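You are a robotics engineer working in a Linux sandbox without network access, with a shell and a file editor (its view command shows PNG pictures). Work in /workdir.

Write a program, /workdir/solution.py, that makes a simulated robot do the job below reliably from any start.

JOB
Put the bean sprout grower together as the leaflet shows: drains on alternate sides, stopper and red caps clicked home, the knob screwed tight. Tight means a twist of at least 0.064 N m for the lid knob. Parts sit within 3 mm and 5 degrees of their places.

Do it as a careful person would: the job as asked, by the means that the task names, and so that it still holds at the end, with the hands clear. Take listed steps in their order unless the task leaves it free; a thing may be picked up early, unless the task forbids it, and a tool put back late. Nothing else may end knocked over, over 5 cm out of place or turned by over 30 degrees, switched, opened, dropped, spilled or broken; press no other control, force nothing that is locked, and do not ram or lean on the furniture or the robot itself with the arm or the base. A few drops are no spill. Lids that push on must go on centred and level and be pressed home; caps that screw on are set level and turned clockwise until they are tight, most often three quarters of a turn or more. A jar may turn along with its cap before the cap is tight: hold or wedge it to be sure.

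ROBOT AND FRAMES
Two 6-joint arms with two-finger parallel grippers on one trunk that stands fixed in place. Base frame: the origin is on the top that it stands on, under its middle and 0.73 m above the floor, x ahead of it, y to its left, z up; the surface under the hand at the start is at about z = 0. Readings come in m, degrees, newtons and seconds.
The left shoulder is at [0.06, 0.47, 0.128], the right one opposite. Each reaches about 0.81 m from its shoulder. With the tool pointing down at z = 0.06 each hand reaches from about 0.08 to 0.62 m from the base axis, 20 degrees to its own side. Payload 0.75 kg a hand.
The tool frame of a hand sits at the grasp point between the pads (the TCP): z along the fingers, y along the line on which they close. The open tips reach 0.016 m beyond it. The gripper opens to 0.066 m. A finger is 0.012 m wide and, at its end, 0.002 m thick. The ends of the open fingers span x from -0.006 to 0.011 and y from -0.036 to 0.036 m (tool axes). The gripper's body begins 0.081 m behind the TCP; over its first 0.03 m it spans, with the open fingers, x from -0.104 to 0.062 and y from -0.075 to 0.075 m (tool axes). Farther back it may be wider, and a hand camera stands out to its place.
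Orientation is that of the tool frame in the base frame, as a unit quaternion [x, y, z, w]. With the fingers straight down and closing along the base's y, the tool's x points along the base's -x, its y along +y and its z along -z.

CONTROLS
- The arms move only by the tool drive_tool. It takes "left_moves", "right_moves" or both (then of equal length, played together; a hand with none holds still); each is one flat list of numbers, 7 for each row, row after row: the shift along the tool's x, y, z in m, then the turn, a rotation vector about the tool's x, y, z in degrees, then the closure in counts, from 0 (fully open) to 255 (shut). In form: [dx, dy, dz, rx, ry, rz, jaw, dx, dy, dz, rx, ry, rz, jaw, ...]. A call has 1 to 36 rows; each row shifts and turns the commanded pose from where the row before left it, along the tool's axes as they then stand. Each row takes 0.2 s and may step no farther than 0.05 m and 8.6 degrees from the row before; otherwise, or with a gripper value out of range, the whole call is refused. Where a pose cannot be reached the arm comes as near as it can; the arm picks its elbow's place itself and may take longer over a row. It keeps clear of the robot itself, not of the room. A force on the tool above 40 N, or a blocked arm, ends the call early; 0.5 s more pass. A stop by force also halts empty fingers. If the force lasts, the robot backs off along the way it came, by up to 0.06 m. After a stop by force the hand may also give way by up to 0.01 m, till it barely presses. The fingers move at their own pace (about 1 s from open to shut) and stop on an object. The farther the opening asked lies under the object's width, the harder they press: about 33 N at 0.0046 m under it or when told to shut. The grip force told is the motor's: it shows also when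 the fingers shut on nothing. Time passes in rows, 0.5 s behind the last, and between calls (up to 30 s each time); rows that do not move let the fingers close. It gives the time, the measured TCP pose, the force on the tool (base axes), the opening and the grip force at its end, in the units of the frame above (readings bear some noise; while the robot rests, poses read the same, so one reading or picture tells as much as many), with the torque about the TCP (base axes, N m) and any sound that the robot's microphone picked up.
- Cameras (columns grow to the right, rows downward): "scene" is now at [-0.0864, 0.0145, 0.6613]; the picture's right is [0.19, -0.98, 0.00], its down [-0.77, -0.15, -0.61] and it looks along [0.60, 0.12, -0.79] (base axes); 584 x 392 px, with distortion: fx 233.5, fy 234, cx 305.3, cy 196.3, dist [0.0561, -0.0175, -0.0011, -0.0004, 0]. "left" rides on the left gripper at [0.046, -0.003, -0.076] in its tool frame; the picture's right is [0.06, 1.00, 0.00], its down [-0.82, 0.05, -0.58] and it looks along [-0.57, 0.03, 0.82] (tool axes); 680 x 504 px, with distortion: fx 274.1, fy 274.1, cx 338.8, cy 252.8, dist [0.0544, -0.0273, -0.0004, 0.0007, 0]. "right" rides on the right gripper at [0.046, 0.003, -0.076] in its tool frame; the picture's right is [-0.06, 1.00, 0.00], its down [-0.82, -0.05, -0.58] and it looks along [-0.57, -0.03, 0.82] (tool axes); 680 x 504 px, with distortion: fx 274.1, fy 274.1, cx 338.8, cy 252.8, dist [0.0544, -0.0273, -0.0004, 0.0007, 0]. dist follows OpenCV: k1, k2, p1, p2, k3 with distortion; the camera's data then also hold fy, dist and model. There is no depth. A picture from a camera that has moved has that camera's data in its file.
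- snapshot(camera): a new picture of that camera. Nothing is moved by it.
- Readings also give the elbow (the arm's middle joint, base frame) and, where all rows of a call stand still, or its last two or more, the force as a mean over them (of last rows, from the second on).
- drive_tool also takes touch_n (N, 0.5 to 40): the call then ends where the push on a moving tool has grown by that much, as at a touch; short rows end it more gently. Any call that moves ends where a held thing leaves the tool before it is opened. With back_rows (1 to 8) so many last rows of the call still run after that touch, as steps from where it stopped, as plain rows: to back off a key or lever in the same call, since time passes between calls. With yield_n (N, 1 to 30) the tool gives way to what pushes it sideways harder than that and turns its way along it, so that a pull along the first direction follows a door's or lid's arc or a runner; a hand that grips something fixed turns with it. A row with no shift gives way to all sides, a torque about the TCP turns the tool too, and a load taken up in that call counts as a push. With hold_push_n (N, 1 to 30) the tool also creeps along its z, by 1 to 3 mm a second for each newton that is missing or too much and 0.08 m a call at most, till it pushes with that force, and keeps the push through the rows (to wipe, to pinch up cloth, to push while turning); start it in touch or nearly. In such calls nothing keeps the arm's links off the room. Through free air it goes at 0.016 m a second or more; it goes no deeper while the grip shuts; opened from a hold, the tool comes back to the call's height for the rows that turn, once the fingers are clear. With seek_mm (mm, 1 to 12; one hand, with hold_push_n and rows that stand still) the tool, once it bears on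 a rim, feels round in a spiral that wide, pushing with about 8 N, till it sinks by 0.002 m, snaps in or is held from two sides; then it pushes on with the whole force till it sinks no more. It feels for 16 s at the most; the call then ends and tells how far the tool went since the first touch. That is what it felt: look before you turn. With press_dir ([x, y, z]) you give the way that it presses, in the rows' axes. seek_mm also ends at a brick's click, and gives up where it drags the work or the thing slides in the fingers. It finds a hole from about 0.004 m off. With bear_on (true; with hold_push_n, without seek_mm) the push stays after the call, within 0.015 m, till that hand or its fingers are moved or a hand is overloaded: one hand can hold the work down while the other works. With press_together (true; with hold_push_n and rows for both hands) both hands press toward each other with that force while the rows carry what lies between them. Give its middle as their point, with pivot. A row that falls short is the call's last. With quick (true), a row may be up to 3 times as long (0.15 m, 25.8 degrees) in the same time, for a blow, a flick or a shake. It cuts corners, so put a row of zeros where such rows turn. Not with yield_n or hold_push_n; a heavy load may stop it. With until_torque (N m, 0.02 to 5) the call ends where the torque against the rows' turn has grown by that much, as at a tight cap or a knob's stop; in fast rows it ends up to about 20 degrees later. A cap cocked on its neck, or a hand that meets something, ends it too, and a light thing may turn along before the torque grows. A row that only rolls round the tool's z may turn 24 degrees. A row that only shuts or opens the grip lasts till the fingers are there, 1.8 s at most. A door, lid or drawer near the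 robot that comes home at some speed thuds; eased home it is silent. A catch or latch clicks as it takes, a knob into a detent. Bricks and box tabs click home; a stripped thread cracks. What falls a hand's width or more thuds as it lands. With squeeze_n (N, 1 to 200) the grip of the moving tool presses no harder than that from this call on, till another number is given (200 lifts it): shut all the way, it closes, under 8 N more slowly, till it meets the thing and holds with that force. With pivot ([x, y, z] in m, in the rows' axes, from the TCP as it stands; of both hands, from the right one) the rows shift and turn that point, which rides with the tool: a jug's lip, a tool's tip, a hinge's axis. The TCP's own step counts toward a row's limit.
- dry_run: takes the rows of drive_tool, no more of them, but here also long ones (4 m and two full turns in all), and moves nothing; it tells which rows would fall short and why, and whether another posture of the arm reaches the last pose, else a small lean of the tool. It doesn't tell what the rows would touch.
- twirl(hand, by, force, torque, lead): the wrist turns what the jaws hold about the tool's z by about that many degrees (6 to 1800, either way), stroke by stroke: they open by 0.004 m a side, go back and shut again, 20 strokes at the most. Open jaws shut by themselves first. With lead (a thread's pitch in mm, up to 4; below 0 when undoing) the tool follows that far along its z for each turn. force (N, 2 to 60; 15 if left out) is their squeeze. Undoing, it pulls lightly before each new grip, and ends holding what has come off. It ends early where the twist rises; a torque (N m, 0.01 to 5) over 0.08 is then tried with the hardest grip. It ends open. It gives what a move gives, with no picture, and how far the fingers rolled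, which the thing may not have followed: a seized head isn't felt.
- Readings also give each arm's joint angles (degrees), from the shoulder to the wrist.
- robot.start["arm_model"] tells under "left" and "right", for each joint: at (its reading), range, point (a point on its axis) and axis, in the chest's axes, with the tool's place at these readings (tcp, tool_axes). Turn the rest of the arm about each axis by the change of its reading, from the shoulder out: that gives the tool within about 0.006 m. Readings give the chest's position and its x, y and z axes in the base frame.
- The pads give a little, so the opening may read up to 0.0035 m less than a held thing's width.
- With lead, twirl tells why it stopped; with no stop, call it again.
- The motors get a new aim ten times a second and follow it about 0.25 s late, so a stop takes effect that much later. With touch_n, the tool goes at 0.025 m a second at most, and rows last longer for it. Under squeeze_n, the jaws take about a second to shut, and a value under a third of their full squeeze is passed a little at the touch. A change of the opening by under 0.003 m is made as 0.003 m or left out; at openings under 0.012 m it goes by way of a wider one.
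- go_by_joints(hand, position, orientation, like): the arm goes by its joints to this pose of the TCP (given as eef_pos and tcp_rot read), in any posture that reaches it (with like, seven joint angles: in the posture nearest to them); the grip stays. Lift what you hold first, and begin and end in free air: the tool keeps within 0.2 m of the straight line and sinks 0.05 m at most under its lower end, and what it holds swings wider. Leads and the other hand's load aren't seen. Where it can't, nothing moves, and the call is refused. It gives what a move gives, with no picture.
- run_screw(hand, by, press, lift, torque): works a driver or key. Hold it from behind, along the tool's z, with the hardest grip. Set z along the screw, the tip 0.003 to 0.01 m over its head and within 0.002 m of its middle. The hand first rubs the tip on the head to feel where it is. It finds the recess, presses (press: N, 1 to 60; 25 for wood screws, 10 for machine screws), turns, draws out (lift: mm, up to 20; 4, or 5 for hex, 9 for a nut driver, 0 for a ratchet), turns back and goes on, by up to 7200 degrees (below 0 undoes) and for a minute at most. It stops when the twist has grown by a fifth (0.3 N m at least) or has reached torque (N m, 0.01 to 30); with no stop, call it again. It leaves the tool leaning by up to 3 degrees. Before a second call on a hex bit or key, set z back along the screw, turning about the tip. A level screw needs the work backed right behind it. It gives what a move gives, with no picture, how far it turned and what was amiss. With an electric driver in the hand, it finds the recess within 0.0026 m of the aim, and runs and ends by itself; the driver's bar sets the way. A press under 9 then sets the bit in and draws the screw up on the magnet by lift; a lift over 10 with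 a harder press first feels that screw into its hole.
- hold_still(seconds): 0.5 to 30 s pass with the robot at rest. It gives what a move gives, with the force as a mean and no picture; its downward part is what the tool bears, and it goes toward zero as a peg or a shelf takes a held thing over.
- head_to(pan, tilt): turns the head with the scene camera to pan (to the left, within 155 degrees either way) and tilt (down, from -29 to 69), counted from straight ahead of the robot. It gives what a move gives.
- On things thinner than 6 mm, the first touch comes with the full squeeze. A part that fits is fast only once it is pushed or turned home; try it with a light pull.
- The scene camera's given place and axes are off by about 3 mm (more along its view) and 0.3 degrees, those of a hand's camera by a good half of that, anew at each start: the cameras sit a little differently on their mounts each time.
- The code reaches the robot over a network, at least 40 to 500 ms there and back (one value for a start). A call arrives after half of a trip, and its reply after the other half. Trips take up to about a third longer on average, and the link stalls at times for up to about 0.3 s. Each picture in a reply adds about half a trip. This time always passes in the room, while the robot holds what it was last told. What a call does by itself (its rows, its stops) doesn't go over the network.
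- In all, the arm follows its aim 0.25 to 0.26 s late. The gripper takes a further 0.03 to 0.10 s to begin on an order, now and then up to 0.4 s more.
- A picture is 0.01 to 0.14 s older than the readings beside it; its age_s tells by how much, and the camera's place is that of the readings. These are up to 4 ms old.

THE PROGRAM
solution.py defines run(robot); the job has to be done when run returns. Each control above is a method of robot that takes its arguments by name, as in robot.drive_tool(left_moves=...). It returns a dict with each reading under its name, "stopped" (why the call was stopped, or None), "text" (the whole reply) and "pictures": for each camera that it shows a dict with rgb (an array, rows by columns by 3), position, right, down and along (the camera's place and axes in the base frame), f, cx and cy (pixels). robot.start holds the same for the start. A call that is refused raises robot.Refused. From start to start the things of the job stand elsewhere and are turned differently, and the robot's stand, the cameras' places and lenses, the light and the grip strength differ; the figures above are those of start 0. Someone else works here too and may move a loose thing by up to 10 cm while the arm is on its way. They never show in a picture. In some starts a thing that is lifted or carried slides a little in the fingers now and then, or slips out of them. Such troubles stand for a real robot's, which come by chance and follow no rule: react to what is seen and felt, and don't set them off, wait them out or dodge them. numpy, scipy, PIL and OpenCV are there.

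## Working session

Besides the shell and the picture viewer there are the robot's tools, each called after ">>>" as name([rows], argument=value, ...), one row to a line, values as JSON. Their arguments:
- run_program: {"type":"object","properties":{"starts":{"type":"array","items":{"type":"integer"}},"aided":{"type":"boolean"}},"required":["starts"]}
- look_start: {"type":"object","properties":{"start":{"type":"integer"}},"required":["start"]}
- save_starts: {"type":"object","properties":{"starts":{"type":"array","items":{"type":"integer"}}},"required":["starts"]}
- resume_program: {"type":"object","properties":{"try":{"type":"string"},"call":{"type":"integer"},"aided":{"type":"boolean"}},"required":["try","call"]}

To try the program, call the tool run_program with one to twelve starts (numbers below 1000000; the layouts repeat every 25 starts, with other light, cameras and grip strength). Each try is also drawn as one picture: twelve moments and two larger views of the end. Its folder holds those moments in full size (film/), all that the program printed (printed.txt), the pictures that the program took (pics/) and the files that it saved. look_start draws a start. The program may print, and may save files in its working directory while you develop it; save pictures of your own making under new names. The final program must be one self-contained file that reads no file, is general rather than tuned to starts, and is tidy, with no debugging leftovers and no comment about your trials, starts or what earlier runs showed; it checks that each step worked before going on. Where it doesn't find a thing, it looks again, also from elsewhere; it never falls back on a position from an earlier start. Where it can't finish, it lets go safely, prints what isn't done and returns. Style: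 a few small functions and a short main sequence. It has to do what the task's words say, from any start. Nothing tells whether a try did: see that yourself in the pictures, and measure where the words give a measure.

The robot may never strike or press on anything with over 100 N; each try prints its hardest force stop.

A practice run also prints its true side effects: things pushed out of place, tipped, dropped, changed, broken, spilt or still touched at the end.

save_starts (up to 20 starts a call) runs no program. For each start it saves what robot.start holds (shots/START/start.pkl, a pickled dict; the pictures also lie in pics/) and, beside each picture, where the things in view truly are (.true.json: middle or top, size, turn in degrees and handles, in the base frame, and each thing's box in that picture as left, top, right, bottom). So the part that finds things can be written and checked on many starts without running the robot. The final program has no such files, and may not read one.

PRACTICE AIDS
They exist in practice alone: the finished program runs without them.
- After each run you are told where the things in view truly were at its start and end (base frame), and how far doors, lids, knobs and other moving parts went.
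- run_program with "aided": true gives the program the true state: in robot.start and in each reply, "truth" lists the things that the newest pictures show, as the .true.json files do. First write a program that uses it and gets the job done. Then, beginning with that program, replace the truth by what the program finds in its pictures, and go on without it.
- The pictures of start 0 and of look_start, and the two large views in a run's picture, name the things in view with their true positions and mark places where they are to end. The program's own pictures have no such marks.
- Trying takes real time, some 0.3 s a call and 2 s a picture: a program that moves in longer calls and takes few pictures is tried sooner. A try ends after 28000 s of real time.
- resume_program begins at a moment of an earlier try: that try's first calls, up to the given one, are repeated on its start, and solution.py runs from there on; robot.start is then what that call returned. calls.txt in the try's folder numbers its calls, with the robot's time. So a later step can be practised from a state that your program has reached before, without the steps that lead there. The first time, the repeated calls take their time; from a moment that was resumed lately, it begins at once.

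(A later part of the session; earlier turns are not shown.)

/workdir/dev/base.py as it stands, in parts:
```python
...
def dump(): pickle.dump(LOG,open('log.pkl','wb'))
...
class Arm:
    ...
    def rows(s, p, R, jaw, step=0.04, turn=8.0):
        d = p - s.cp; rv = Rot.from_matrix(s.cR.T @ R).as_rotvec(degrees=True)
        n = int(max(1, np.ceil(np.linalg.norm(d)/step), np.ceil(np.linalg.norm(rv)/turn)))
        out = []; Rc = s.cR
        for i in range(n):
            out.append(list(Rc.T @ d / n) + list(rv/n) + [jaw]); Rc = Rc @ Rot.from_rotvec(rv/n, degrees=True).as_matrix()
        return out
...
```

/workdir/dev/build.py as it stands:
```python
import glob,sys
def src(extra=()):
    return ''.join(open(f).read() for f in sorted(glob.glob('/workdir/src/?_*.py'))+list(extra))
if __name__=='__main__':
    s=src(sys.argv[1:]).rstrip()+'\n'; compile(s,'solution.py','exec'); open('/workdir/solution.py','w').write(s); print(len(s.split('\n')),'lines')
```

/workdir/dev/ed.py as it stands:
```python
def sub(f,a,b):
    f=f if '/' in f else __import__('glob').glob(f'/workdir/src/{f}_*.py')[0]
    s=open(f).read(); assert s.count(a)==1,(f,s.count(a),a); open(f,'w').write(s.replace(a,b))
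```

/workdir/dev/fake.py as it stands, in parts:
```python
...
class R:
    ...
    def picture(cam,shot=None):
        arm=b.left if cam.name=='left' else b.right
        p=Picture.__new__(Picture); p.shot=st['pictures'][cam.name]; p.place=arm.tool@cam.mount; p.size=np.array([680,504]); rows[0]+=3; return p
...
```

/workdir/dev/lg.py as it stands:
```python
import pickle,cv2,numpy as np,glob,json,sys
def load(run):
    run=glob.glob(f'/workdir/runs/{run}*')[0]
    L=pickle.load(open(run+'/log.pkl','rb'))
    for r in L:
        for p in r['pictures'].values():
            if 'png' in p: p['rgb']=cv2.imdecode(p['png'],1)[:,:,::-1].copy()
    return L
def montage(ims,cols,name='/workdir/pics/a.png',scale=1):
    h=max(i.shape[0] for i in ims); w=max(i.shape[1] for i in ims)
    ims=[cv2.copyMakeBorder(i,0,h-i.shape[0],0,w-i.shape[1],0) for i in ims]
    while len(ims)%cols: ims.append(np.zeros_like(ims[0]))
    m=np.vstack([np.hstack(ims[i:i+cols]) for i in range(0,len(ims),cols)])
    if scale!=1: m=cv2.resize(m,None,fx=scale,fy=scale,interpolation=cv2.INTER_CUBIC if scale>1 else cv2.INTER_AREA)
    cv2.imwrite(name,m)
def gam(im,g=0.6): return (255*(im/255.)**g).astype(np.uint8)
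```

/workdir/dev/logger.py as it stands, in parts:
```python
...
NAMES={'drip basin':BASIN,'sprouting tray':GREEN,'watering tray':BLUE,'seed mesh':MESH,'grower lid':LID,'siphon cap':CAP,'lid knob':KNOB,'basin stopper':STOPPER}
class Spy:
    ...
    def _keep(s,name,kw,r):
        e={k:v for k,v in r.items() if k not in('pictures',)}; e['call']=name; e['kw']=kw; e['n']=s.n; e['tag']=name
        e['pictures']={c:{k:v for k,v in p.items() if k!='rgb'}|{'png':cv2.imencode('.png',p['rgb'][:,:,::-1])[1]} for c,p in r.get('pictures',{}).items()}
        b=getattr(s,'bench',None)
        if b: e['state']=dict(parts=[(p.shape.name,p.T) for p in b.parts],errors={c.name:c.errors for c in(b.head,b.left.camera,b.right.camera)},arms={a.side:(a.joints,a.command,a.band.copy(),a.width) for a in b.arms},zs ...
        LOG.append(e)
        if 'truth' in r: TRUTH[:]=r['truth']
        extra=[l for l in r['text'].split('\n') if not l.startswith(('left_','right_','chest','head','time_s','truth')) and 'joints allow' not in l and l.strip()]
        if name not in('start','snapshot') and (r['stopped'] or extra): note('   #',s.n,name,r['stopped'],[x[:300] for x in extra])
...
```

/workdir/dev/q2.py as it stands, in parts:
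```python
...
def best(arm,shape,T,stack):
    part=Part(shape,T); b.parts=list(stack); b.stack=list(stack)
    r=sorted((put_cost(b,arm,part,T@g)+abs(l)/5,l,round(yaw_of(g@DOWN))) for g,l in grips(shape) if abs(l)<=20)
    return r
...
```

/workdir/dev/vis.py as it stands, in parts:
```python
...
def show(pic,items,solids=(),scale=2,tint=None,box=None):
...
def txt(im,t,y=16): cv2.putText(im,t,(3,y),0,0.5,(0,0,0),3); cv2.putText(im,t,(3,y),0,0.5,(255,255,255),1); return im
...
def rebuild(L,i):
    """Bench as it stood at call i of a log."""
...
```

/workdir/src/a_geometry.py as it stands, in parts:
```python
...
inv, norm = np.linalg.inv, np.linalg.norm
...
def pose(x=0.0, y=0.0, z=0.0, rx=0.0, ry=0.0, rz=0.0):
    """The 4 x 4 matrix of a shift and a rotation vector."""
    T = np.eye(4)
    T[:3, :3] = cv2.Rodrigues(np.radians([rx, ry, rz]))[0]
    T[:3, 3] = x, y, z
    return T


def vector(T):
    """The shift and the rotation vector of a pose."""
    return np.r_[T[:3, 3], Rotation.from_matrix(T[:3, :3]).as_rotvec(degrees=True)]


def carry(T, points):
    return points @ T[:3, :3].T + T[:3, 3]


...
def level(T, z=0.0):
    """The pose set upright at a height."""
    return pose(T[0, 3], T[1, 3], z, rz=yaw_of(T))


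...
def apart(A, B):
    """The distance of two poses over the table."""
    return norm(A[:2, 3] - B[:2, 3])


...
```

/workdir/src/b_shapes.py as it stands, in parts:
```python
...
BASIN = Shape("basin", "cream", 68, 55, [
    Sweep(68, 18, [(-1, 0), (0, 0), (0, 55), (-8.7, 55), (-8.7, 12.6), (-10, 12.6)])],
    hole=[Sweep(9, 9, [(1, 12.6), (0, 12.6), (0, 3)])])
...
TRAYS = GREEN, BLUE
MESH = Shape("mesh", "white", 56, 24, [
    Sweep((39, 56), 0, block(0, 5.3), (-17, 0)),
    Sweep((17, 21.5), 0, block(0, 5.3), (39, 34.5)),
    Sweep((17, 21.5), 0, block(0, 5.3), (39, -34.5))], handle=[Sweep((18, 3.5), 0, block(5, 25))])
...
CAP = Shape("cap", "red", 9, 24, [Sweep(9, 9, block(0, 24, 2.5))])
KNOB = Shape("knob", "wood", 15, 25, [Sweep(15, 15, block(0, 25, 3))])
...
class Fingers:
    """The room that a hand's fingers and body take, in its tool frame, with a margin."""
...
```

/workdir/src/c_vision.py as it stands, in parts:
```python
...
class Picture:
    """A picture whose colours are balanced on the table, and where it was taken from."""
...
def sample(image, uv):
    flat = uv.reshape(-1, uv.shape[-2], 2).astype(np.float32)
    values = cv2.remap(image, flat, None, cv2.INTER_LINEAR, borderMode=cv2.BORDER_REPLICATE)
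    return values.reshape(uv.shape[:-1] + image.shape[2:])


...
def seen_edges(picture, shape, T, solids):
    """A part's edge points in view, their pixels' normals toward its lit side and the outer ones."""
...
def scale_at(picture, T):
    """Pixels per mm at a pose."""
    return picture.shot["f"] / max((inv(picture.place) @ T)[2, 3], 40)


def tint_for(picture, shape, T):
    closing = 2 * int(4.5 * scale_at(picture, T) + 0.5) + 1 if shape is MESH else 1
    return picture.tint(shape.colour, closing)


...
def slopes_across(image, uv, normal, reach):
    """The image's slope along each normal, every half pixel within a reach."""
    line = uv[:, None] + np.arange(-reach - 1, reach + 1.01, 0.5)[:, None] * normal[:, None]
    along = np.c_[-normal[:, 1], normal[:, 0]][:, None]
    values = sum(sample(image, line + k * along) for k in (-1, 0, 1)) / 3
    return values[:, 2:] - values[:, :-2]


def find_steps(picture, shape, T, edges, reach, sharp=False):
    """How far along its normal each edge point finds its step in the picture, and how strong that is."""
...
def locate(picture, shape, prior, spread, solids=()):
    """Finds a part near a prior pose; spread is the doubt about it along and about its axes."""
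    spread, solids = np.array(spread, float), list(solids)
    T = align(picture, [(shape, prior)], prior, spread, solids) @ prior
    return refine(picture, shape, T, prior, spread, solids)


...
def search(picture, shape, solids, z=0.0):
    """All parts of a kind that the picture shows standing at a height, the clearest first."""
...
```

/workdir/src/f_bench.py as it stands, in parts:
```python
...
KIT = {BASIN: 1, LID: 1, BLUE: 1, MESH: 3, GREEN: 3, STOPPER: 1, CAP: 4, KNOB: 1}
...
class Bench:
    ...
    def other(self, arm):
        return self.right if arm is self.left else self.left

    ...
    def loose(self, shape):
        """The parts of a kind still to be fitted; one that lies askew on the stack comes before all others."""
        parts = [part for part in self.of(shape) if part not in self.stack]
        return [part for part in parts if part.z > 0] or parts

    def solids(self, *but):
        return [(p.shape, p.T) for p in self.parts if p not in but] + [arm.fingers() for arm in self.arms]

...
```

```bash
cd /workdir/dev; sed -i "s/'time_s','truth'))/'time_s','truth','stops so far'))/" logger.py; cat > r2.py <<'EOF'
from vis import *
def state(L,i):
    r=L[i]; b=rebuild(L,i); by={s.name:s for s in KIT}
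    b.stack=[b.parts[k] for k in r['state']['stack']]
    for p,z in zip(b.parts,r['state']['zs']): p.z=z[0]
    for a in b.arms:
        a.opening,load=r['state']['hands'][a.side]; a.load=load and (by[load[0]],load[1])
    c=list(r['pictures'])[0]; cam=b.head if c=='scene' else getattr(b,c).camera
    return b,c,cam.picture(r['pictures'][c])
def top(b): return [p for p in b.stack if not p.shape.round and p.shape is not MESH][-1]
def snaps(L,a,z=9999): return [i for i in range(a,min(z,len(L))) if L[i]['pictures']]
if __name__=='__main__':
    ims=[]
    for st,a in ((111,257),(110,284)):
        L=load(f'023_start{st}')
        for i in snaps(L,a)[1:3]:
            b,c,pic=state(L,i); base=top(b); arm=getattr(b,c)
            for p in b.loose(CAP):
                if norm((p.T-arm.carried)[:3,3])<60: p.T=arm.carried
            f=locate(pic,base.shape,level(base.T,base.z),(4,4,2,.7,.7,2),b.solids(base))
            ims.append(txt(show(pic,[(base.shape,f.T)],b.solids(base),scale=1),f'{st} {i} {f.share:.2f}'))
    montage(ims,2)
EOF
python3 r2.py
```

```text
(no output)
```

View /workdir/pics/a.png

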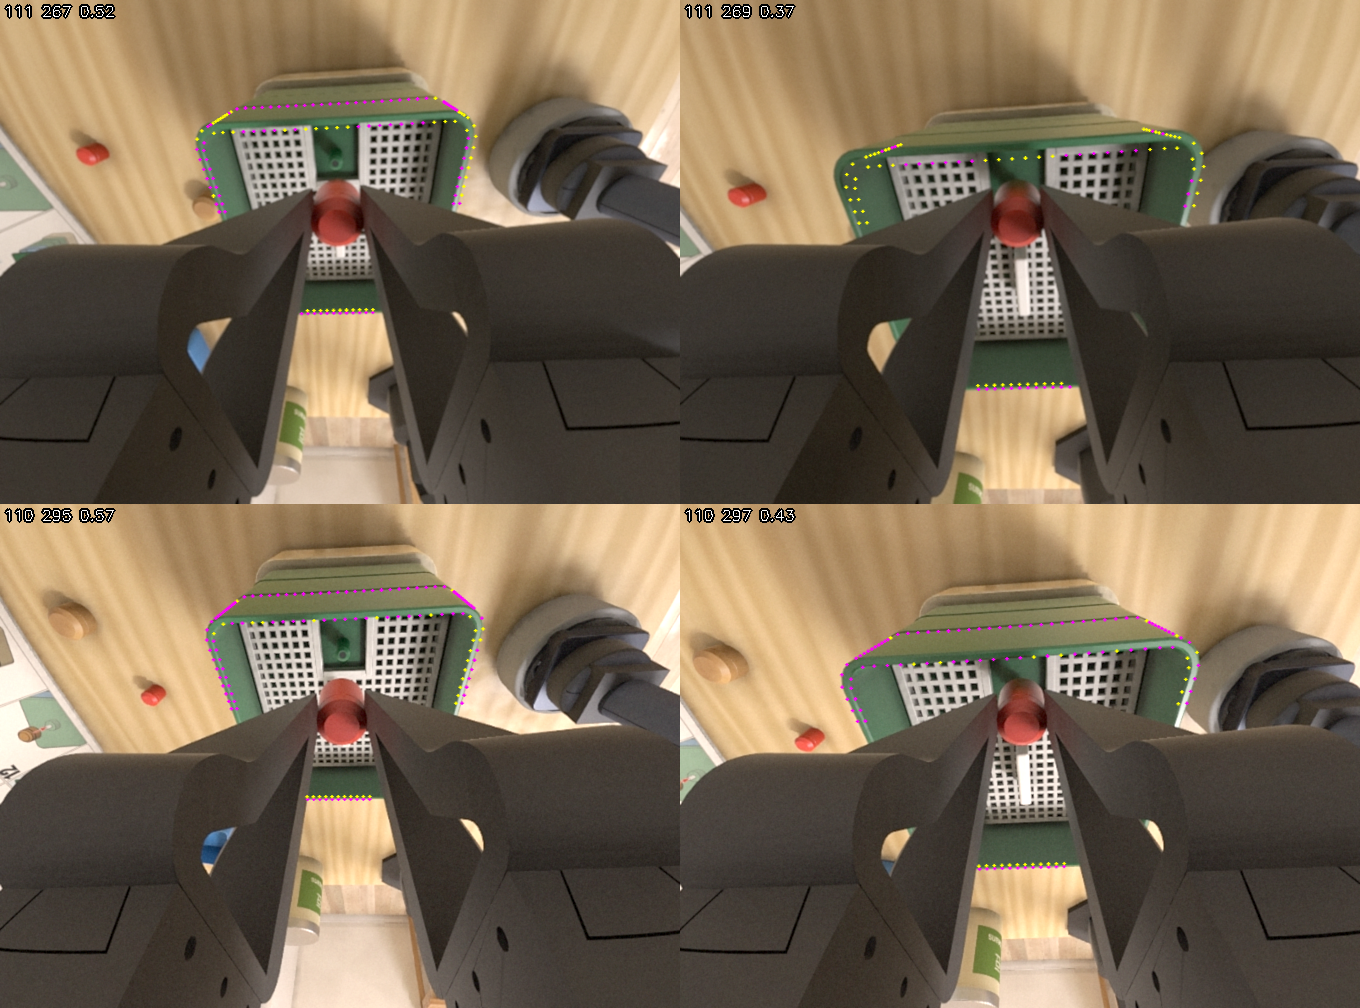

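```bash
cd /workdir; for s in 117 118 103 105 106 108 110 111 113 114 100 107; do grep -E "^spot|drawn" runs/023_start$s/notes.txt | tr '\n' ' ' | sed 's/  */ /g; s/\([0-9]\)\.[0-9]*/\1/g'; grep -A1 drawn runs/023_start$s/notes.txt | tail -1 | sed 's/  */ /g; s/\([0-9]\)\.[0-9]*\([] ]\) /\1\2/g' | cut -c1-80; done; dev/nt 023 106 spot 1 32;  dev/nt 023 108 '===== stopper' 1 30
```

```text
spot [240 -90 0 0 0 -89] drawn [248 -85 0 0 0 -87] [2, -4, -2] <243 -87 28 yaw -88 tilt 0>  find basin [-1.47 -0.18 0.08 -0.4 0.24 0]share 0.92 count 121 score 0.58
spot [290 36 0 0 0 -90] drawn [294 36 2 0 0 -88] [10, -13, -2] <292 37 28 yaw -88 tilt 0>  find basin [ 0.99 1.23 3.82 1.38 0.02 -0]share 0.90 count 120 score 0.65
spot [200 -24 0 0 0 -90] drawn [204 -31 3 -0 -0 -91] [-1, -8, -5] <206 -30 30 yaw -92 tilt 2>  find basin [ 0.76 -0.09 2.86 -0.49 -1.29 -0.2 ] share 0.88 count 110 score 0.63
spot [180 6 0 0 0 -90] drawn [188 0 2 -0 -0 -91] [5, 10, -7] <188 1 29 yaw -93 tilt 1>  find basin [ 1.73 -0.33 2.6 -0.58 -1.26 -0]share 0.92 count 122 score 0.66
spot [200 -18 0 0 0 -90] drawn [204 -24 2 -0 -0 -91] [5, 10, -8] <202 -23 30 yaw -92 tilt 2>  find basin [ 1.05 -0.09 1.8 -0.46 -1.14 0]share 0.93 count 122 score 0.72
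spot [200 12 0 -0 -0 -91] drawn [209 16 3 0 0 -92] [7, -16, -1] <208 16 28 yaw -93 tilt 0>  find basin [-0.66 -0.62 3.89 -0.67 -0.89 -0]share 0.91 count 137 score 0.68
spot [200 -24 0 0 0 -90] drawn [206 -30 2 -0 -0 -92 ] [4, 5, -9] <207 -31 29 yaw -92 tilt 1>  find basin [ 0.76 -0.41 2.34 -0.46 -1.33 0]share 0.93 count 118 score 0.71
spot [200 -12 0 0 0 -90] drawn [204 -8 0 0 0 -89] [7, -15, -2] <202 -10 28 yaw -89 tilt 0>  find basin [0.19 0.45 1.83 1.19 0.28 0.2 ] share 0.90 count 113 score 0.61
spot [200 -18 0 0 0 -90] drawn [210 -12 0 0 0 -88] [10, -14, -4] <208 -16 28 yaw -89 tilt 0>  find basin [ 0.41 -0.76 0.22 -0.21 -0.28 -0.1 ] share 0.88 count 94 score 0.62
spot [200 -18 0 0 0 -90] drawn [211 -10 0 1 1 -88] [9, -13, -4] <211 -13 28 yaw -88 tilt 0>  find basin [-0.83 0.25 2.01 0.99 0.7 0]share 0.89 count 111 score 0.59
spot [200 -18 0 0 0 -86] drawn [207 -12 -0 0 1 -85 ] [8, -15, -4] <204 -14 28 yaw -85 tilt 0>  find basin [-0.76 0.84 2.13 1.22 0.2 0]share 0.89 count 112 score 0.63
spot [200 -42 0 -0 -0 -90] drawn [208 -34 0 1 0 -90] [5, -16, -5] <204 -39 28 yaw -90 tilt 0>  find basin [-0.09 -0.59 -0.23 0.05 -0.05 -0]share 0.97 count 140 score 0.70
spot [200. -18. 0. 0. 0. -90.];plan 7.0 right [270.6 -20.0 0. 0 0 -91.0] grip 90.0 0.0 place 0.0; travel right 11 cost 0.0; find basin [1.3 -0.9 -0.2 0.4 0 -0.2] sh 0.8 n 139; at grip [0.2 -0.5 0 0.0 0. -0.0]; closed 8.7; drawn [204.1 -24.3 2.7 -0.9 -0.6 -91.5] [5.0, 10.8, -8.1] <202 -23 30 yaw -92 tilt 2>; find basin [1.0 0 1.8 -0.4 -1.1 0.0] sh 0.9 n 122;===== stopper 33;plan 22.0 left [490.0 63.8 0. 0. 0. -90.] grip -105.0 10.0 place 29.999999999999996; travel right 12 cost 0.0; travel left 20 cost 0.0; find stopper [-0.7 0.1 0.0 0 0.1 -0.] sh 0.8 n 60; at grip [-1.8 0.6 0.1 0.0 -0.3 0.1]; closed 10.6; travel left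 12 cost 0.0; find stopper [-1.4 0.1 -0.5 0.0 0.5 0.] sh 0.7 n 37; find basin [-3.7 3.2 -0.9 0.4 -0.9 0.1] sh 0.8 n 97; find basin [2.1 3.3 2.3 0.0 0 -0.0] sh 0.4 n 44; travel left 17 cost 11.2; travel right 10 cost 0.0; travel right 10 cost 0.0; travel right 8 cost 0.0; travel right 4 cost 0.0; travel right 11 cost 0.0; travel right 7 cost 0.0; travel right 4 cost 0.0; travel right 20 cost 0.0; travel right 10 cost 0.0; travel right 14 cost 10.0; travel right 13 cost 0.9; travel right 12 cost 10.0;

===== stopper 35;plan 26.0 left [512.2 5.2 0. 0 0 -90.] grip -105.0 29.9 place 59.99999999999999; travel left 28 cost 0.1; find stopper [0 -1.0 0.0 0. 0 -0.] sh 1.0 n 56; at grip [-0.8 -0.4 0.1 0. -0.3 0.3]; closed 10.4; travel left 12 cost 0.0; find stopper [-0.4 0.2 0 0 0 0.] sh 0.8 n 19; find stopper [-0.4 0.2 0 0 0.0 -0.] sh 0.8 n 19; find stopper [-0.4 0.2 0 0 0.1 0.] sh 0.8 n 19; TROUBLE the stopper is not seen in the hand 43; travel left 12 cost 0.0; travel left 20 cost 0.0;plan 26.0 left [511.9 5.4 0. 0 0 -90.2] grip -105.0 29.9 place 59.99999999999999; travel left 20 cost 0.0; find stopper [-0.8 0.8 0.0 0 0. -0.] sh 1.0 n 56; at grip [-1.3 -0.8 0.1 0 0 -0.0]; closed 10.7; travel left 12 cost 0.0; find stopper [-1.4 0.0 -0.1 0. -0.1 0.] sh 0.8 n 20; find stopper [-1.5 0.0 -0.1 0.0 -0.1 0.] sh 0.8 n 20; find stopper [-1.5 0.0 0 0.1 -0.3 0.] sh 0.8 n 19; TROUBLE the stopper is not seen in the hand 57; travel left 12 cost 0.0; travel left 20 cost 0.0;plan 26.0 left [512.0 5.9 0. 0 0 -90.1] grip -105.0 29.9 place 59.99999999999999; travel left 20 cost 0.0; find stopper [-2.5 0.3 0.1 0 0 -0.] sh 1.0 n 56; at grip [-1.2 1.0 0.4 0.0 0 0.0]; closed 10.7;
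```

```bash
cd /workdir/dev; cat > moves.py <<'EOF'
import pickle,sys,numpy as np
L=pickle.load(open(f'/workdir/runs/{sys.argv[1]}_start{sys.argv[2]}/log.pkl','rb')); last=None
a,z=(int(x) for x in (sys.argv[4:6] or (0,9999)))
for r in L[a:z]:
    c=[(tuple(int(round(x*1e3)) for x in t['centre']),int(t['yaw']),int(t['tilt'])) for t in r.get('truth',[]) if t['name'].endswith(sys.argv[3])]
    if c and c!=last: print(r['n'],c,end='; '); last=c
print()
EOF
python3 moves.py 023 106 basin; cat > r3.py <<'EOF'
from r2 import *
L=load('023_start106'); ims=[]
for i in snaps(L,38)[:6]:
    b,c,pic=state(L,i); base=top(b)
    ims.append(txt(show(pic,[(base.shape,base.T)],[],scale=1),f'{i} {c}'))
    print(i,[(vector(f.T)[[0,1,5]].round(),round(f.score,2)) for f in search(pic,BASIN,b.solids(*b.stack))])
montage(ims,3,scale=.66)
EOF
python3 r3.py
```

```text
0 [((267, -21, 28), -91, 0)]; 29 [((202, -23, 30), -92, 2)]; 30 [((202, -24, 28), -92, 0)]; 31 [((202, -25, 28), -92, 0)]; 45 [((202, -23, 28), -92, 0)]; 66 [((215, -78, 28), -102, 0)]; 86 [((215, -73, 28), -103, 0)]; 
42 []
44 []
47 [(array([206., -23.,  -2.]), np.float64(0.57))]
49 [(array([205., -21.,  -2.]), np.float64(0.58))]
51 [(array([206., -23.,  -2.]), np.float64(0.47))]
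53 [(array([205., -22.,  89.]), np.float64(0.48))]
```

View /workdir/pics/a.png

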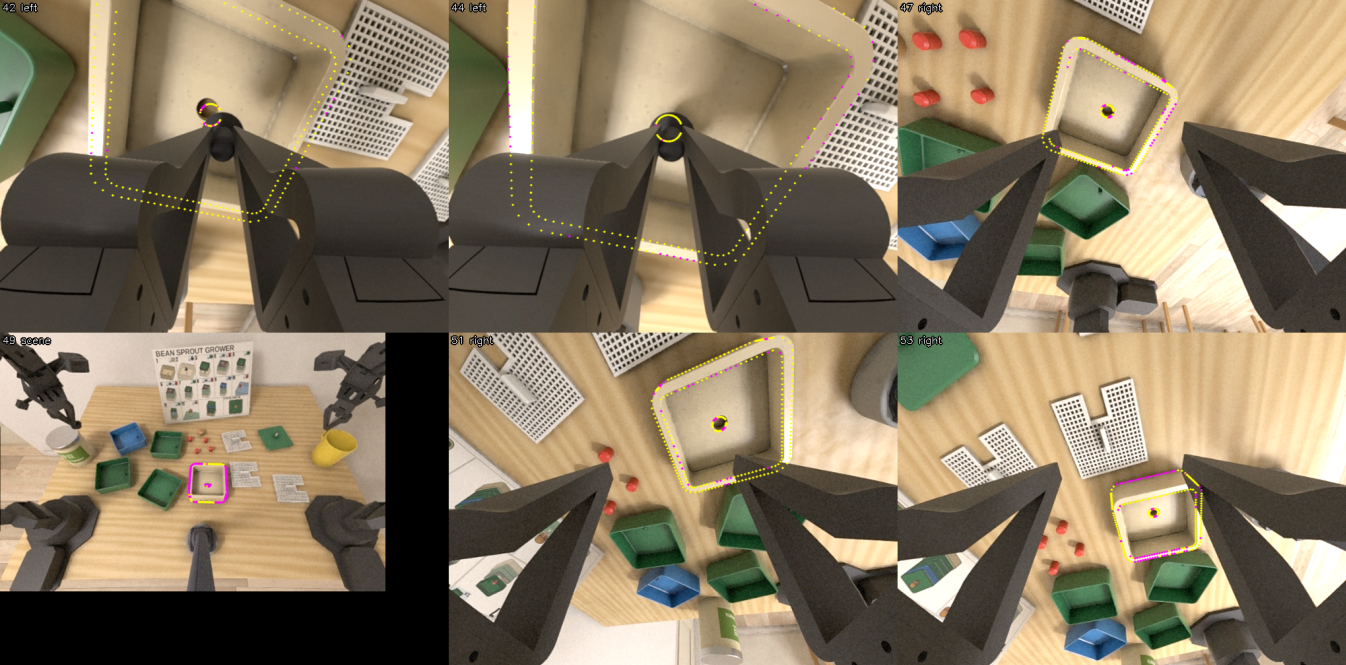

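```bash
cd /workdir/dev; cat > mkbench.py <<'EOF'
from r2 import *
out=[]
for run,sts in(('023',(117,118,103,105,106,108,110,111,113,114,100,107)),('018',(4,12,20,1,2,9))):
  for st in sts:
    L=load(f'{run}_start{st}')
    stop=next((r['n'] for r in L if r['stopped'] and 'torque' not in r['stopped']),9999)
    for i in snaps(L,30,stop):
        if 'scene' in L[i]['pictures'] or not L[i]['state']['stack']: continue
        b,c,pic=state(L,i); arm=getattr(b,c); other=b.other(arm); base=top(b)
        for a in b.arms:
            if a.load and b.loose(a.load[0]):
                held=min(b.loose(a.load[0]),key=lambda p:norm((p.T-a.carried)[:3,3])); held.T=a.carried
        if arm.load and arm.load[0].round and apart(arm.carried,base.T)<60: kind='own'
        elif other.load and not other.load[0].round and 150<norm((pic.place-base.T)[:3,3])<330 and apart(other.carried,base.T)>60: kind='watch'
        else: continue
        solids=[(s.name if isinstance(s,Shape) else s.width,T) for s,T in b.solids(base)]
        out.append(dict(tag=f'{st}/{i}',kind=kind,shot=L[i]['pictures'][c],place=pic.place,gains=arm.camera.gains,shape=base.shape.name,prior=level(base.T,base.z),solids=solids))
for o in out: o['shot']={k:v for k,v in o['shot'].items() if k!='rgb'}
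pickle.dump(out,open('/workdir/dev/bench.pkl','wb')); print(len(out),sum(o['kind']=='own' for o in out))
EOF
python3 mkbench.py; cat > bm.py <<'EOF'
from vis import *
B=pickle.load(open('/workdir/dev/bench.pkl','rb')); by={s.name:s for s in KIT}
def item(o):
    shot=dict(o['shot'],rgb=cv2.imdecode(o['shot']['png'],1)[:,:,::-1].copy())
    return Picture(shot,o['place'],o['gains']),by[o['shape']],[(by[s] if isinstance(s,str) else Fingers(s),T) for s,T in o['solids']]
SP=np.array((4,4,2,.7,.7,2))
def crispness(pic,s,T,sol):
    e=seen_edges(pic,s,T,sol); off,st=find_steps(pic,s,T,e,1.5,True); return ((abs(off)<.8)&(st>.03)).mean()
if __name__=='__main__':
    k=int(sys.argv[1]); ref={}
    for o in B[k::2]:
        pic,s,sol=item(o); rng=np.random.default_rng(0); best=(0,)
        for t in range(14):
            f=locate(pic,s,o['prior']@pose(*(rng.normal(size=6)*SP*.7*(t>0))),SP*(.5,1)[t%2==0],sol); c=crispness(pic,s,f.T,sol)
            if c>best[0]: best=c,f.T,f.share
            if c>.85 and t>1: break
        ref[o['tag']]=best
    pickle.dump(ref,open(f'ref{k}.pkl','wb'))
EOF
time (python3 bm.py 0 & python3 bm.py 1; wait); python3 - <<'EOF'
import pickle,numpy as np
R=pickle.load(open('/workdir/dev/ref0.pkl','rb'))|pickle.load(open('/workdir/dev/ref1.pkl','rb'))
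c=np.array([v[0] for v in R.values()]); print(np.percentile(c,[0,2,5,10,25,50]).round(2)); print([(k,round(v[0],2)) for k,v in R.items() if v[0]<.68])
EOF
```

```text
295 183
[0.07 0.34 0.57 0.61 0.68 0.78]
[('117/133', np.float64(0.56)), ('118/119', np.float64(0.65)), ('118/186', np.float64(0.6)), ('118/465', np.float64(0.68)), ('103/191', np.float64(0.54)), ('103/211', np.float64(0.62)), ('103/457', np.float64(0.37)), ('105/121', np.float64(0.65)), ('105/188', np.float64(0.68)), ('105/246', np.float64(0.61)), ('106/85', np.float64(0.11)), ('106/168', np.float64(0.13)), ('108/291', np.float64(0.61)), ('110/151', np.float64(0.63)), ('110/179', np.float64(0.67)), ('111/141', np.float64(0.66)), ('113/216', np.float64(0.64)), ('114/119', np.float64(0.66)), ('100/188', np.float64(0.66)), ('100/214', np.float64(0.59)), ('100/281', np.float64(0.62)), ('100/419', np.float64(0.09)), ('107/176', np.float64(0.64)), ('107/195', np.float64(0.68)), ('107/242', np.float64(0.63)), ('4/120', np.float64(0.65)), ('4/165', np.float64(0.57)), ('4/184', np.float64(0.63)), ('4/224', np.float64(0.61)), ('12/178', np.float64(0.61)), ('12/198', np.float64(0.58)), ('12/248', np.float64(0.61)), ('12/271', np.float64(0.65)), ('20/53', np.float64(0.66)), ('20/171', np.float64(0.51)), ('20/247', np.float64(0.66)), ('1/122', np.float64(0.67)), ('1/163', np.float64(0.55)), ('1/186', np.float64(0.63)), ('1/262', np.float64(0.66)), ('2/191', np.float64(0.61)), ('2/239', np.float64(0.64)), ('2/259', np.float64(0.58)), ('117/135', np.float64(0.59)), ('118/121', np.float64(0.68)), ('118/188', np.float64(0.52)), ('105/119', np.float64(0.66)), ('105/386', np.float64(0.07)), ('106/44', np.float64(0.57)), ('106/126', np.float64(0.09)), ('106/210', np.float64(0.12)), ('108/191', np.float64(0.67)), ('108/293', np.float64(0.62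)), ('110/153', np.float64(0.67)), ('110/205', np.float64(0.57)), ('110/273', np.float64(0.57)), ('111/166', np.float64(0.57)), ('111/189', np.float64(0.56)), ('111/243', np.float64(0.63)), ('113/153', np.float64(0.67)), ('113/252', np.float64(0.64)), ('114/121', np.float64(0.67)), ('114/168', np.float64(0.6)), ('100/116', np.float64(0.67)), ('100/169', np.float64(0.54)), ('100/190', np.float64(0.58)), ('100/283', np.float64(0.67)), ('4/118', np.float64(0.62)), ('12/123', np.float64(0.63)), ('12/151', np.float64(0.67)), ('12/275', np.float64(0.66)), ('2/257', np.float64(0.62))]
real	1m26.915s
user	2m51.334s
sys	0m0.692s
```

```bash
cd /workdir/dev; cat > r4.py <<'EOF'
from bm import *
R=pickle.load(open('/workdir/dev/ref0.pkl','rb'))|pickle.load(open('/workdir/dev/ref1.pkl','rb'))
ims=[]
for t in sys.argv[1:]:
    o=next(o for o in B if o['tag']==t); pic,s,sol=item(o)
    ims.append(txt(show(pic,[(s,R[t][1])],sol,scale=1)[:400],t+' %.2f'%R[t][0]))
montage(ims,2)
EOF
python3 r4.py 4/165 20/171 106/44 118/188 110/205 100/169
```

```text
(no output)
```

View /workdir/pics/a.png

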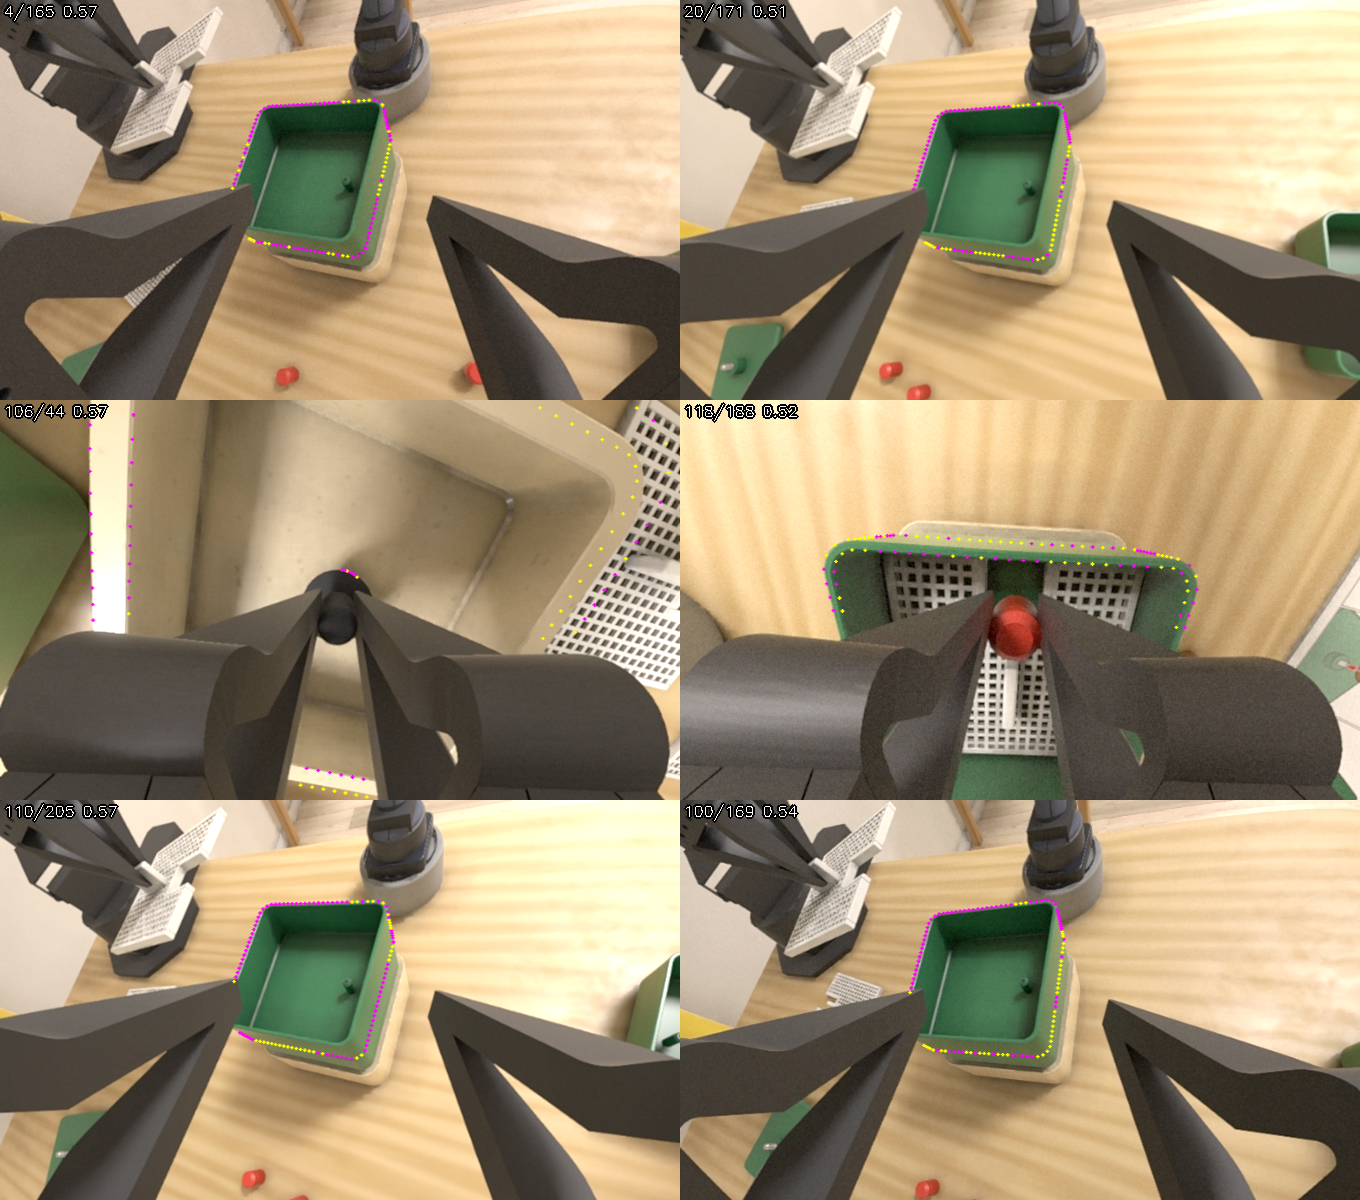

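```bash
cd /workdir/dev; cp -r ../src /workdir/dev/src_bak5; python3 - <<'EOF'
from ed import sub
sub('b','''        """Rows of point, tangent, way to the lit side and whether it bounds the whole part."""''','''        """Rows of point, tangent, way to the lit side and rank: 0 crease, 1 inner and 2 outer contour."""''')
sub('b','outer * contour]','(1 + outer) * contour]')
sub('b','*-out, 0, 1)','*-out, 0, 2)')
sub('c','''    points, tangent, inward, outer = rows[:, :3], rows[:, 3:6], rows[:, 6:9], rows[:, 9] > 0
''','''    points, tangent, inward, rank = rows[:, :3], rows[:, 3:6], rows[:, 6:9], rows[:, 9]
''')
sub('c','''    keep &= outer | (shape.rim * scale_at(picture, T) > 3.5)
''','''    keep &= (rank == 2) | (shape.rim * scale_at(picture, T) > 3.5 - 1.2 * rank)
''')
sub('c','return points[keep], normal[keep], outer[keep]','return points[keep], normal[keep], rank[keep] == 2')
sub('c','''    step = sample(image, uv + width * normal) - sample(image, uv - width * normal)
    return''','''    step = sample(image, uv + width * normal) - sample(image, uv - width * normal)
    if image.ndim == 3:
        step = norm(step, axis=-1)
    return''')
sub('c','''            points = carry(inv(frame) @ T, points[outer])
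            outlines.append((tint_for(picture, shape, T), points, normal[outer]))
''','''            points = carry(inv(frame) @ T, points)
            outlines.append((tint_for(picture, shape, T), points, normal))
            if UNS and shape is not MESH:
                outlines.append((picture.smooth, points, normal))
''')
sub('c','''        slope[~outer] = slopes_across(picture.smooth, uv, normal, reach)[~outer].sum(2)
''','')
sub('c','''(3, 2, 2, 1.5, 1.5)''','''(max(3, 1.5 * scale_at(picture, T)), 2, 2, 1.5, 1.5)''')
sub('c','''crisp & (shape is KNOB)''','''crisp & (shape is not MESH)''')
sub('c','''(strength > 0.05)''','''(strength > 0.04)''')
sub('c','''TABLE_RGB =''','''UNS = 1
TABLE_RGB =''')
EOF
time (python3 bm.py 0 & python3 bm.py 1; wait); cat > ev.py <<'EOF'
from bm import *
import vis
R=pickle.load(open('/workdir/dev/ref0.pkl','rb'))|pickle.load(open('/workdir/dev/ref1.pkl','rb'))
exec(sys.argv[1]); res=[]; t0=time.time()
for o in B:
    c,Tr,_=R[o['tag']]
    if c<.45: continue
    pic,s,sol=item(o); rng=np.random.default_rng(1)
    f=locate(pic,s,Tr@pose(*(rng.normal(size=6)*(2.5,2.5,1.5,.5,.5,1))),SP,sol)
    P=np.array([[36,0,24.]]) if o['kind']=='own' and s in TRAYS else np.array([[0,0,15.]]) if o['kind']=='own' else np.array([[60,60,s.height],[-60,-60,s.height]])
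    e=abs(carry(f.T,P)-carry(Tr,P))[:,:2].max(); res.append((o['kind'],o['tag'],e,f.share))
for k in('own','watch'):
    e=np.array([r[2] for r in res if r[0]==k]); sh=np.array([r[3] for r in res if r[0]==k])
    print(sys.argv[1],k,len(e),'err pct',np.percentile(e,[50,90,97]).round(2),'share of good',np.percentile(sh[e<1.2],[0,5,50]).round(2),'bad',[(r[1],round(float(r[2]),1),round(float(r[3]),2)) for r in res if r[0]==k and r[2]>1.2][:14])
print('%.0f s'%(time.time()-t0))
EOF
python3 ev.py "vis.UNS=0" & python3 ev.py "vis.UNS=1"; wait; python3 - <<'EOF'
import pickle,numpy as np
R=pickle.load(open('/workdir/dev/ref0.pkl','rb'))|pickle.load(open('/workdir/dev/ref1.pkl','rb'))
c=np.array([v[0] for v in R.values()]); print(np.percentile(c,[0,2,5,10,25,50]).round(2)); print([(k,round(float(v[0]),2)) for k,v in R.items() if v[0]<.6])
EOF
```

```text
vis.UNS=0 own 176 err pct [0.09 0.29 0.49] share of good [0.6  0.72 0.9 ] bad [('100/44', 6.9, 0.68)]
vis.UNS=0 watch 112 err pct [0.11 0.31 0.68] share of good [0.67 0.71 0.92] bad [('103/256', 1.3, 0.86)]
23 s
vis.UNS=1 own 176 err pct [0.09 0.27 0.46] share of good [0.6  0.72 0.9 ] bad []
vis.UNS=1 watch 112 err pct [0.12 0.32 0.5 ] share of good [0.67 0.71 0.93] bad [('103/256', 1.3, 0.86)]
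24 s
[0.07 0.34 0.59 0.64 0.7  0.78]
[('117/133', 0.56), ('103/457', 0.37), ('106/85', 0.12), ('106/168', 0.11), ('108/291', 0.6), ('100/214', 0.59), ('100/419', 0.07), ('12/198', 0.59), ('20/171', 0.59), ('2/259', 0.58), ('117/135', 0.59), ('118/188', 0.52), ('105/386', 0.07), ('106/126', 0.11), ('106/210', 0.11), ('111/189', 0.56), ('100/190', 0.58)]
real	2m3.383s
user	4m1.996s
sys	0m0.573s
```

```bash
cd /workdir/dev; sed -i "s/ims.append(txt(show(pic,\[(s,R\[t\]\[1\])\],sol,scale=1)\[:400\]/ims.append(txt(show(pic,[(s,R[t][1])],sol,scale=1.5,box=(120,70,570,330))/" r4.py; python3 r4.py 117/133 117/135 118/188 111/189 108/291 20/171; cd ..; dev/nt 023 117 '===== cap' 1 24
```

```text
===== cap 125;plan 17.0 right [415.5 -123.1 0. 0. 0. -90.] grip 0.0 0.0 place 0.0; travel right 8 cost 0.0; find cap [0.6 0.5 -0.3 0.1 -0.2 -0.] sh 0.8 n 61; at grip [0.3 -0.7 0.4 0.2 -0.3 -0.0]; closed 16.8; travel right 10 cost 0.0; find cap [0.2 -1.3 0.0 -0.3 -0.1 -0.] sh 0.7 n 44; find green tray [0 0.6 -0.1 0.0 0.3 -0.1] sh 0.6 n 47; find green tray [0 0 0.1 0 0.2 -0.0] sh 0.7 n 42; aim [0.8 -1.1 0. 0.0 0. 0.2] gap 7.9; aim [0.2 0.8 0. 0.3 0.0 0.2] gap 7.9; aim [0.6 -0.3 0. 0.1 0.0 0.4] gap 7.5; aim [-1.5 0.0 0 0.1 0.5 0.3] gap 7.6; aim [-0.9 0 0 0.0 0.3 0.4] gap 7.5; landing [-0.8 0 0 0.0 0.3 0.4] <245 -122 93 yaw -91 tilt 2> <243 -90 71 yaw -88 tilt 0>; sunk [-2.4 -0.3 7.1 0.5 0.7 0.1]; push [-3.3 -0.3 5.6 0.6 1.1 0.5] [-3.7, -3.6, 20.1]; push [-3.9 -0.4 3.9 0.9 1.3 0.4] [-2.9, -4.5, 25.4]; push [-4.4 -0.2 2.2 1.0 1.6 0.4] [-3.9, -5.3, 27.3]; push [-4.8 0 -3.4 1.0 1.6 0.3] [-4.4, -5.5, 27.3]; push [-4.8 0.0 -3.4 1.1 1.6 0.3] [-4.0, -5.5, 37.0]; # 148 drive_tool stopped in row 2 (right hand): the force on the tool passed its limit at 47 N (the readings are from after the stop); the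 commanded pose is now the measured one ['stops s; # 149 drive_tool None ['stops so far: 1, the hardest at 47 N'];
```

View /workdir/pics/a.png

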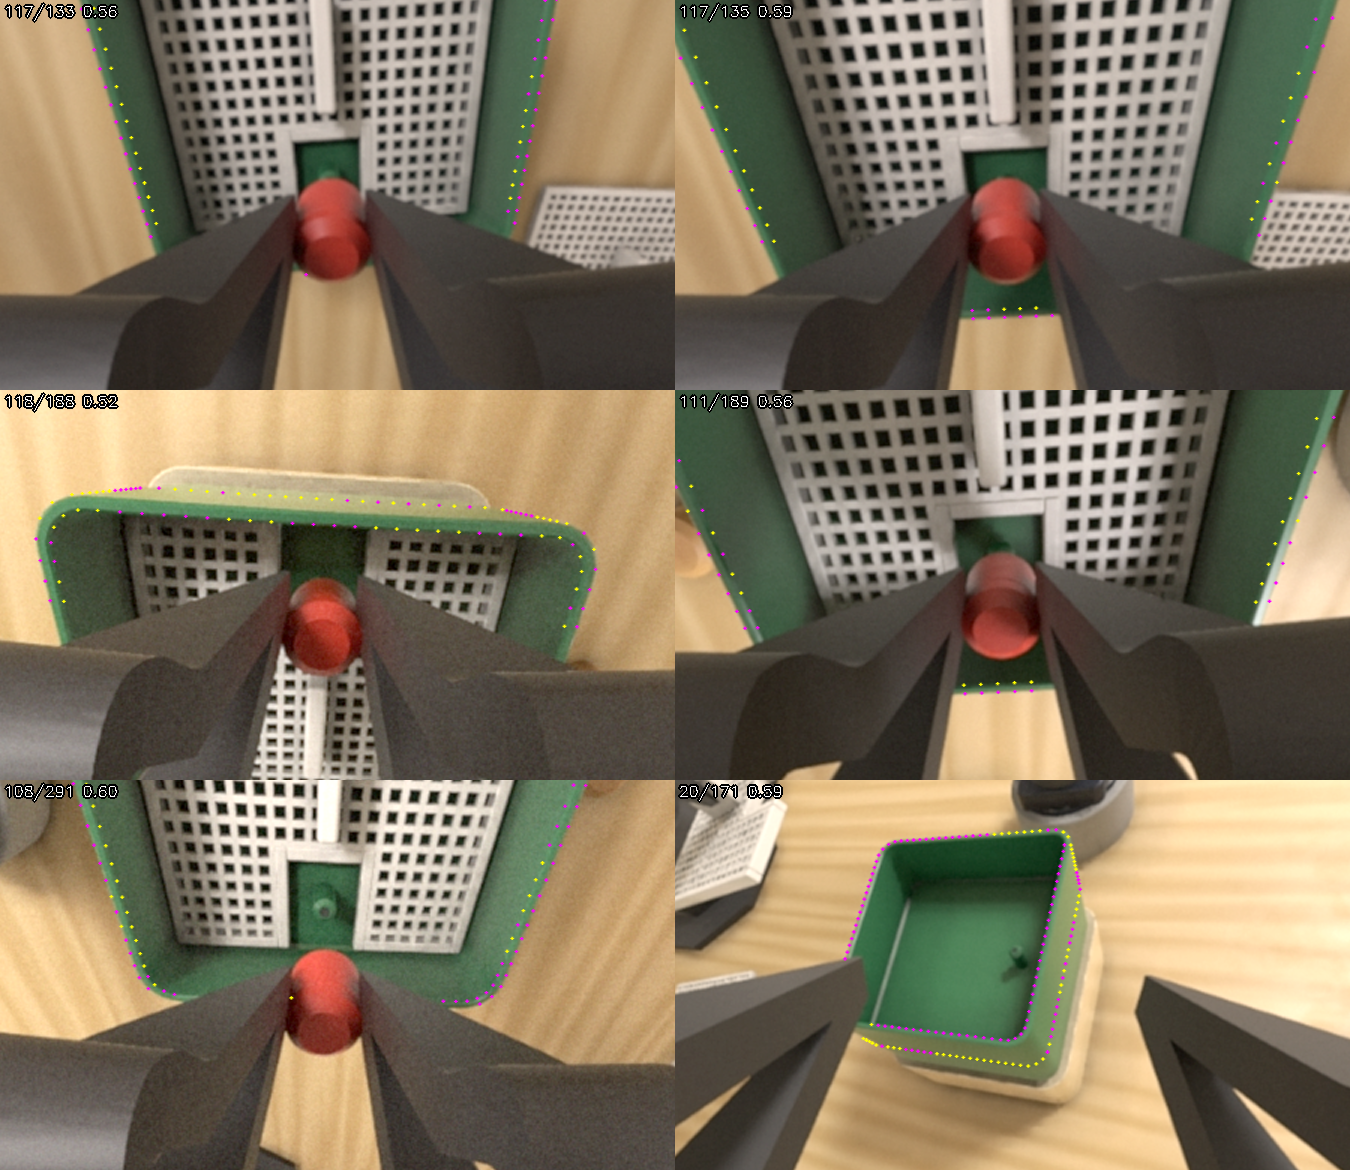

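```bash
cd /workdir/dev; sed -i 's/^UNS = 1$//; s/if UNS and shape is not MESH/if shape is not MESH/' ../src/c_vision.py; cat > r5.py <<'EOF'
from r2 import *
E={0:[],1:[]}
for run,sts in(('023',(117,118,103,105,108,110,111,113,114,100,107)),('018',(4,12,20,1,2))):
  for st in sts:
    L=load(f'{run}_start{st}'); stop=next((r['n'] for r in L if r['stopped'] and 'torque' not in r['stopped']),9999)
    for i in snaps(L,30,stop):
        r=L[i]; c=list(r['pictures'])[0]
        if c=='scene' or not r['state']['hands'][c][1] or r['state']['hands'][c][1][0]!='cap': continue
        b,c,pic=state(L,i); arm=getattr(b,c); base=top(b)
        part=min(b.loose(CAP),key=lambda p:norm((p.T-arm.carried)[:3,3])); part.T=arm.carried
        f=locate(pic,CAP,arm.carried,(2,2,1.5,1.2,1.2,.01),b.solids(part)); part.T=f.T
        g=locate(pic,base.shape,level(base.T,base.z),(4,4,2,.7,.7,2),b.solids(base))
        mid=lambda s,T:carry(T,np.array([0,0,s.height/2]))
        tt=lambda s,T:min((np.array(t['centre'])*1e3 for t in r['truth'] if NAMES.get(t['name']) is s),key=lambda c:norm(c-mid(s,T)),default=np.full(3,np.nan))
        e=g.T[:3,:3].T@((mid(CAP,f.T)-mid(base.shape,g.T))-(tt(CAP,f.T)-tt(base.shape,g.T)))
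        low=int(f.T[2,3]-base.z<48); side=carry(inv(g.T),pic.place[:3,3])[:2]
        J=np.array([[1,0,0,0,24*.01745,0],[0,1,0,-24*.01745,0,36*.01745]]); sd=np.sqrt(np.diag(J@g.cov@J.T))
        E[low].append(e)
        if abs(e[:2]).max()>1.5: print(st,i,'low' if low else 'high','err',e.round(1),'cam',side.round(),'sd',sd.round(2),'share %.2f'%g.share)
for k in E: e=np.array(E[k]); print(k,len(e),np.nanmean(e,0),np.nanstd(e,0))
EOF
python3 r5.py
```

```text
117 133 high err [ 2.1 -0.2 -0.5] cam [-7. -5.] sd [4.   0.14] share 0.76
110 151 high err [ 1.5 -0.2 -0.2] cam [-12.  -5.] sd [0.32 0.11] share 0.77
113 177 high err [-1.8  0.9 -0.8] cam [ 19. -59.] sd [0.34 0.32] share 0.80
113 179 low err [-2.   0.8 -1. ] cam [ 24. -59.] sd [0.6 0.1] share 0.83
107 121 high err [-1.8  0.2 -0.7] cam [86. -4.] sd [0.04 0.09] share 0.90
12 275 low err [ 2.8  0.7 -1.4] cam [-23. -13.] sd [0.22 0.23] share 0.80
12 339 high err [ 2.1  0.2 -1.2] cam [-110.  -11.] sd [0.05 0.08] share 0.92
1 260 high err [ 1.6 -0.6 -1.3] cam [ -5. -21.] sd [0.39 0.1 ] share 0.85
0 54 [ 0.18  0.03 -0.63] [0.85 0.45 0.52]
1 55 [ 0.06  0.06 -0.14] [0.71 0.5  0.62]
```

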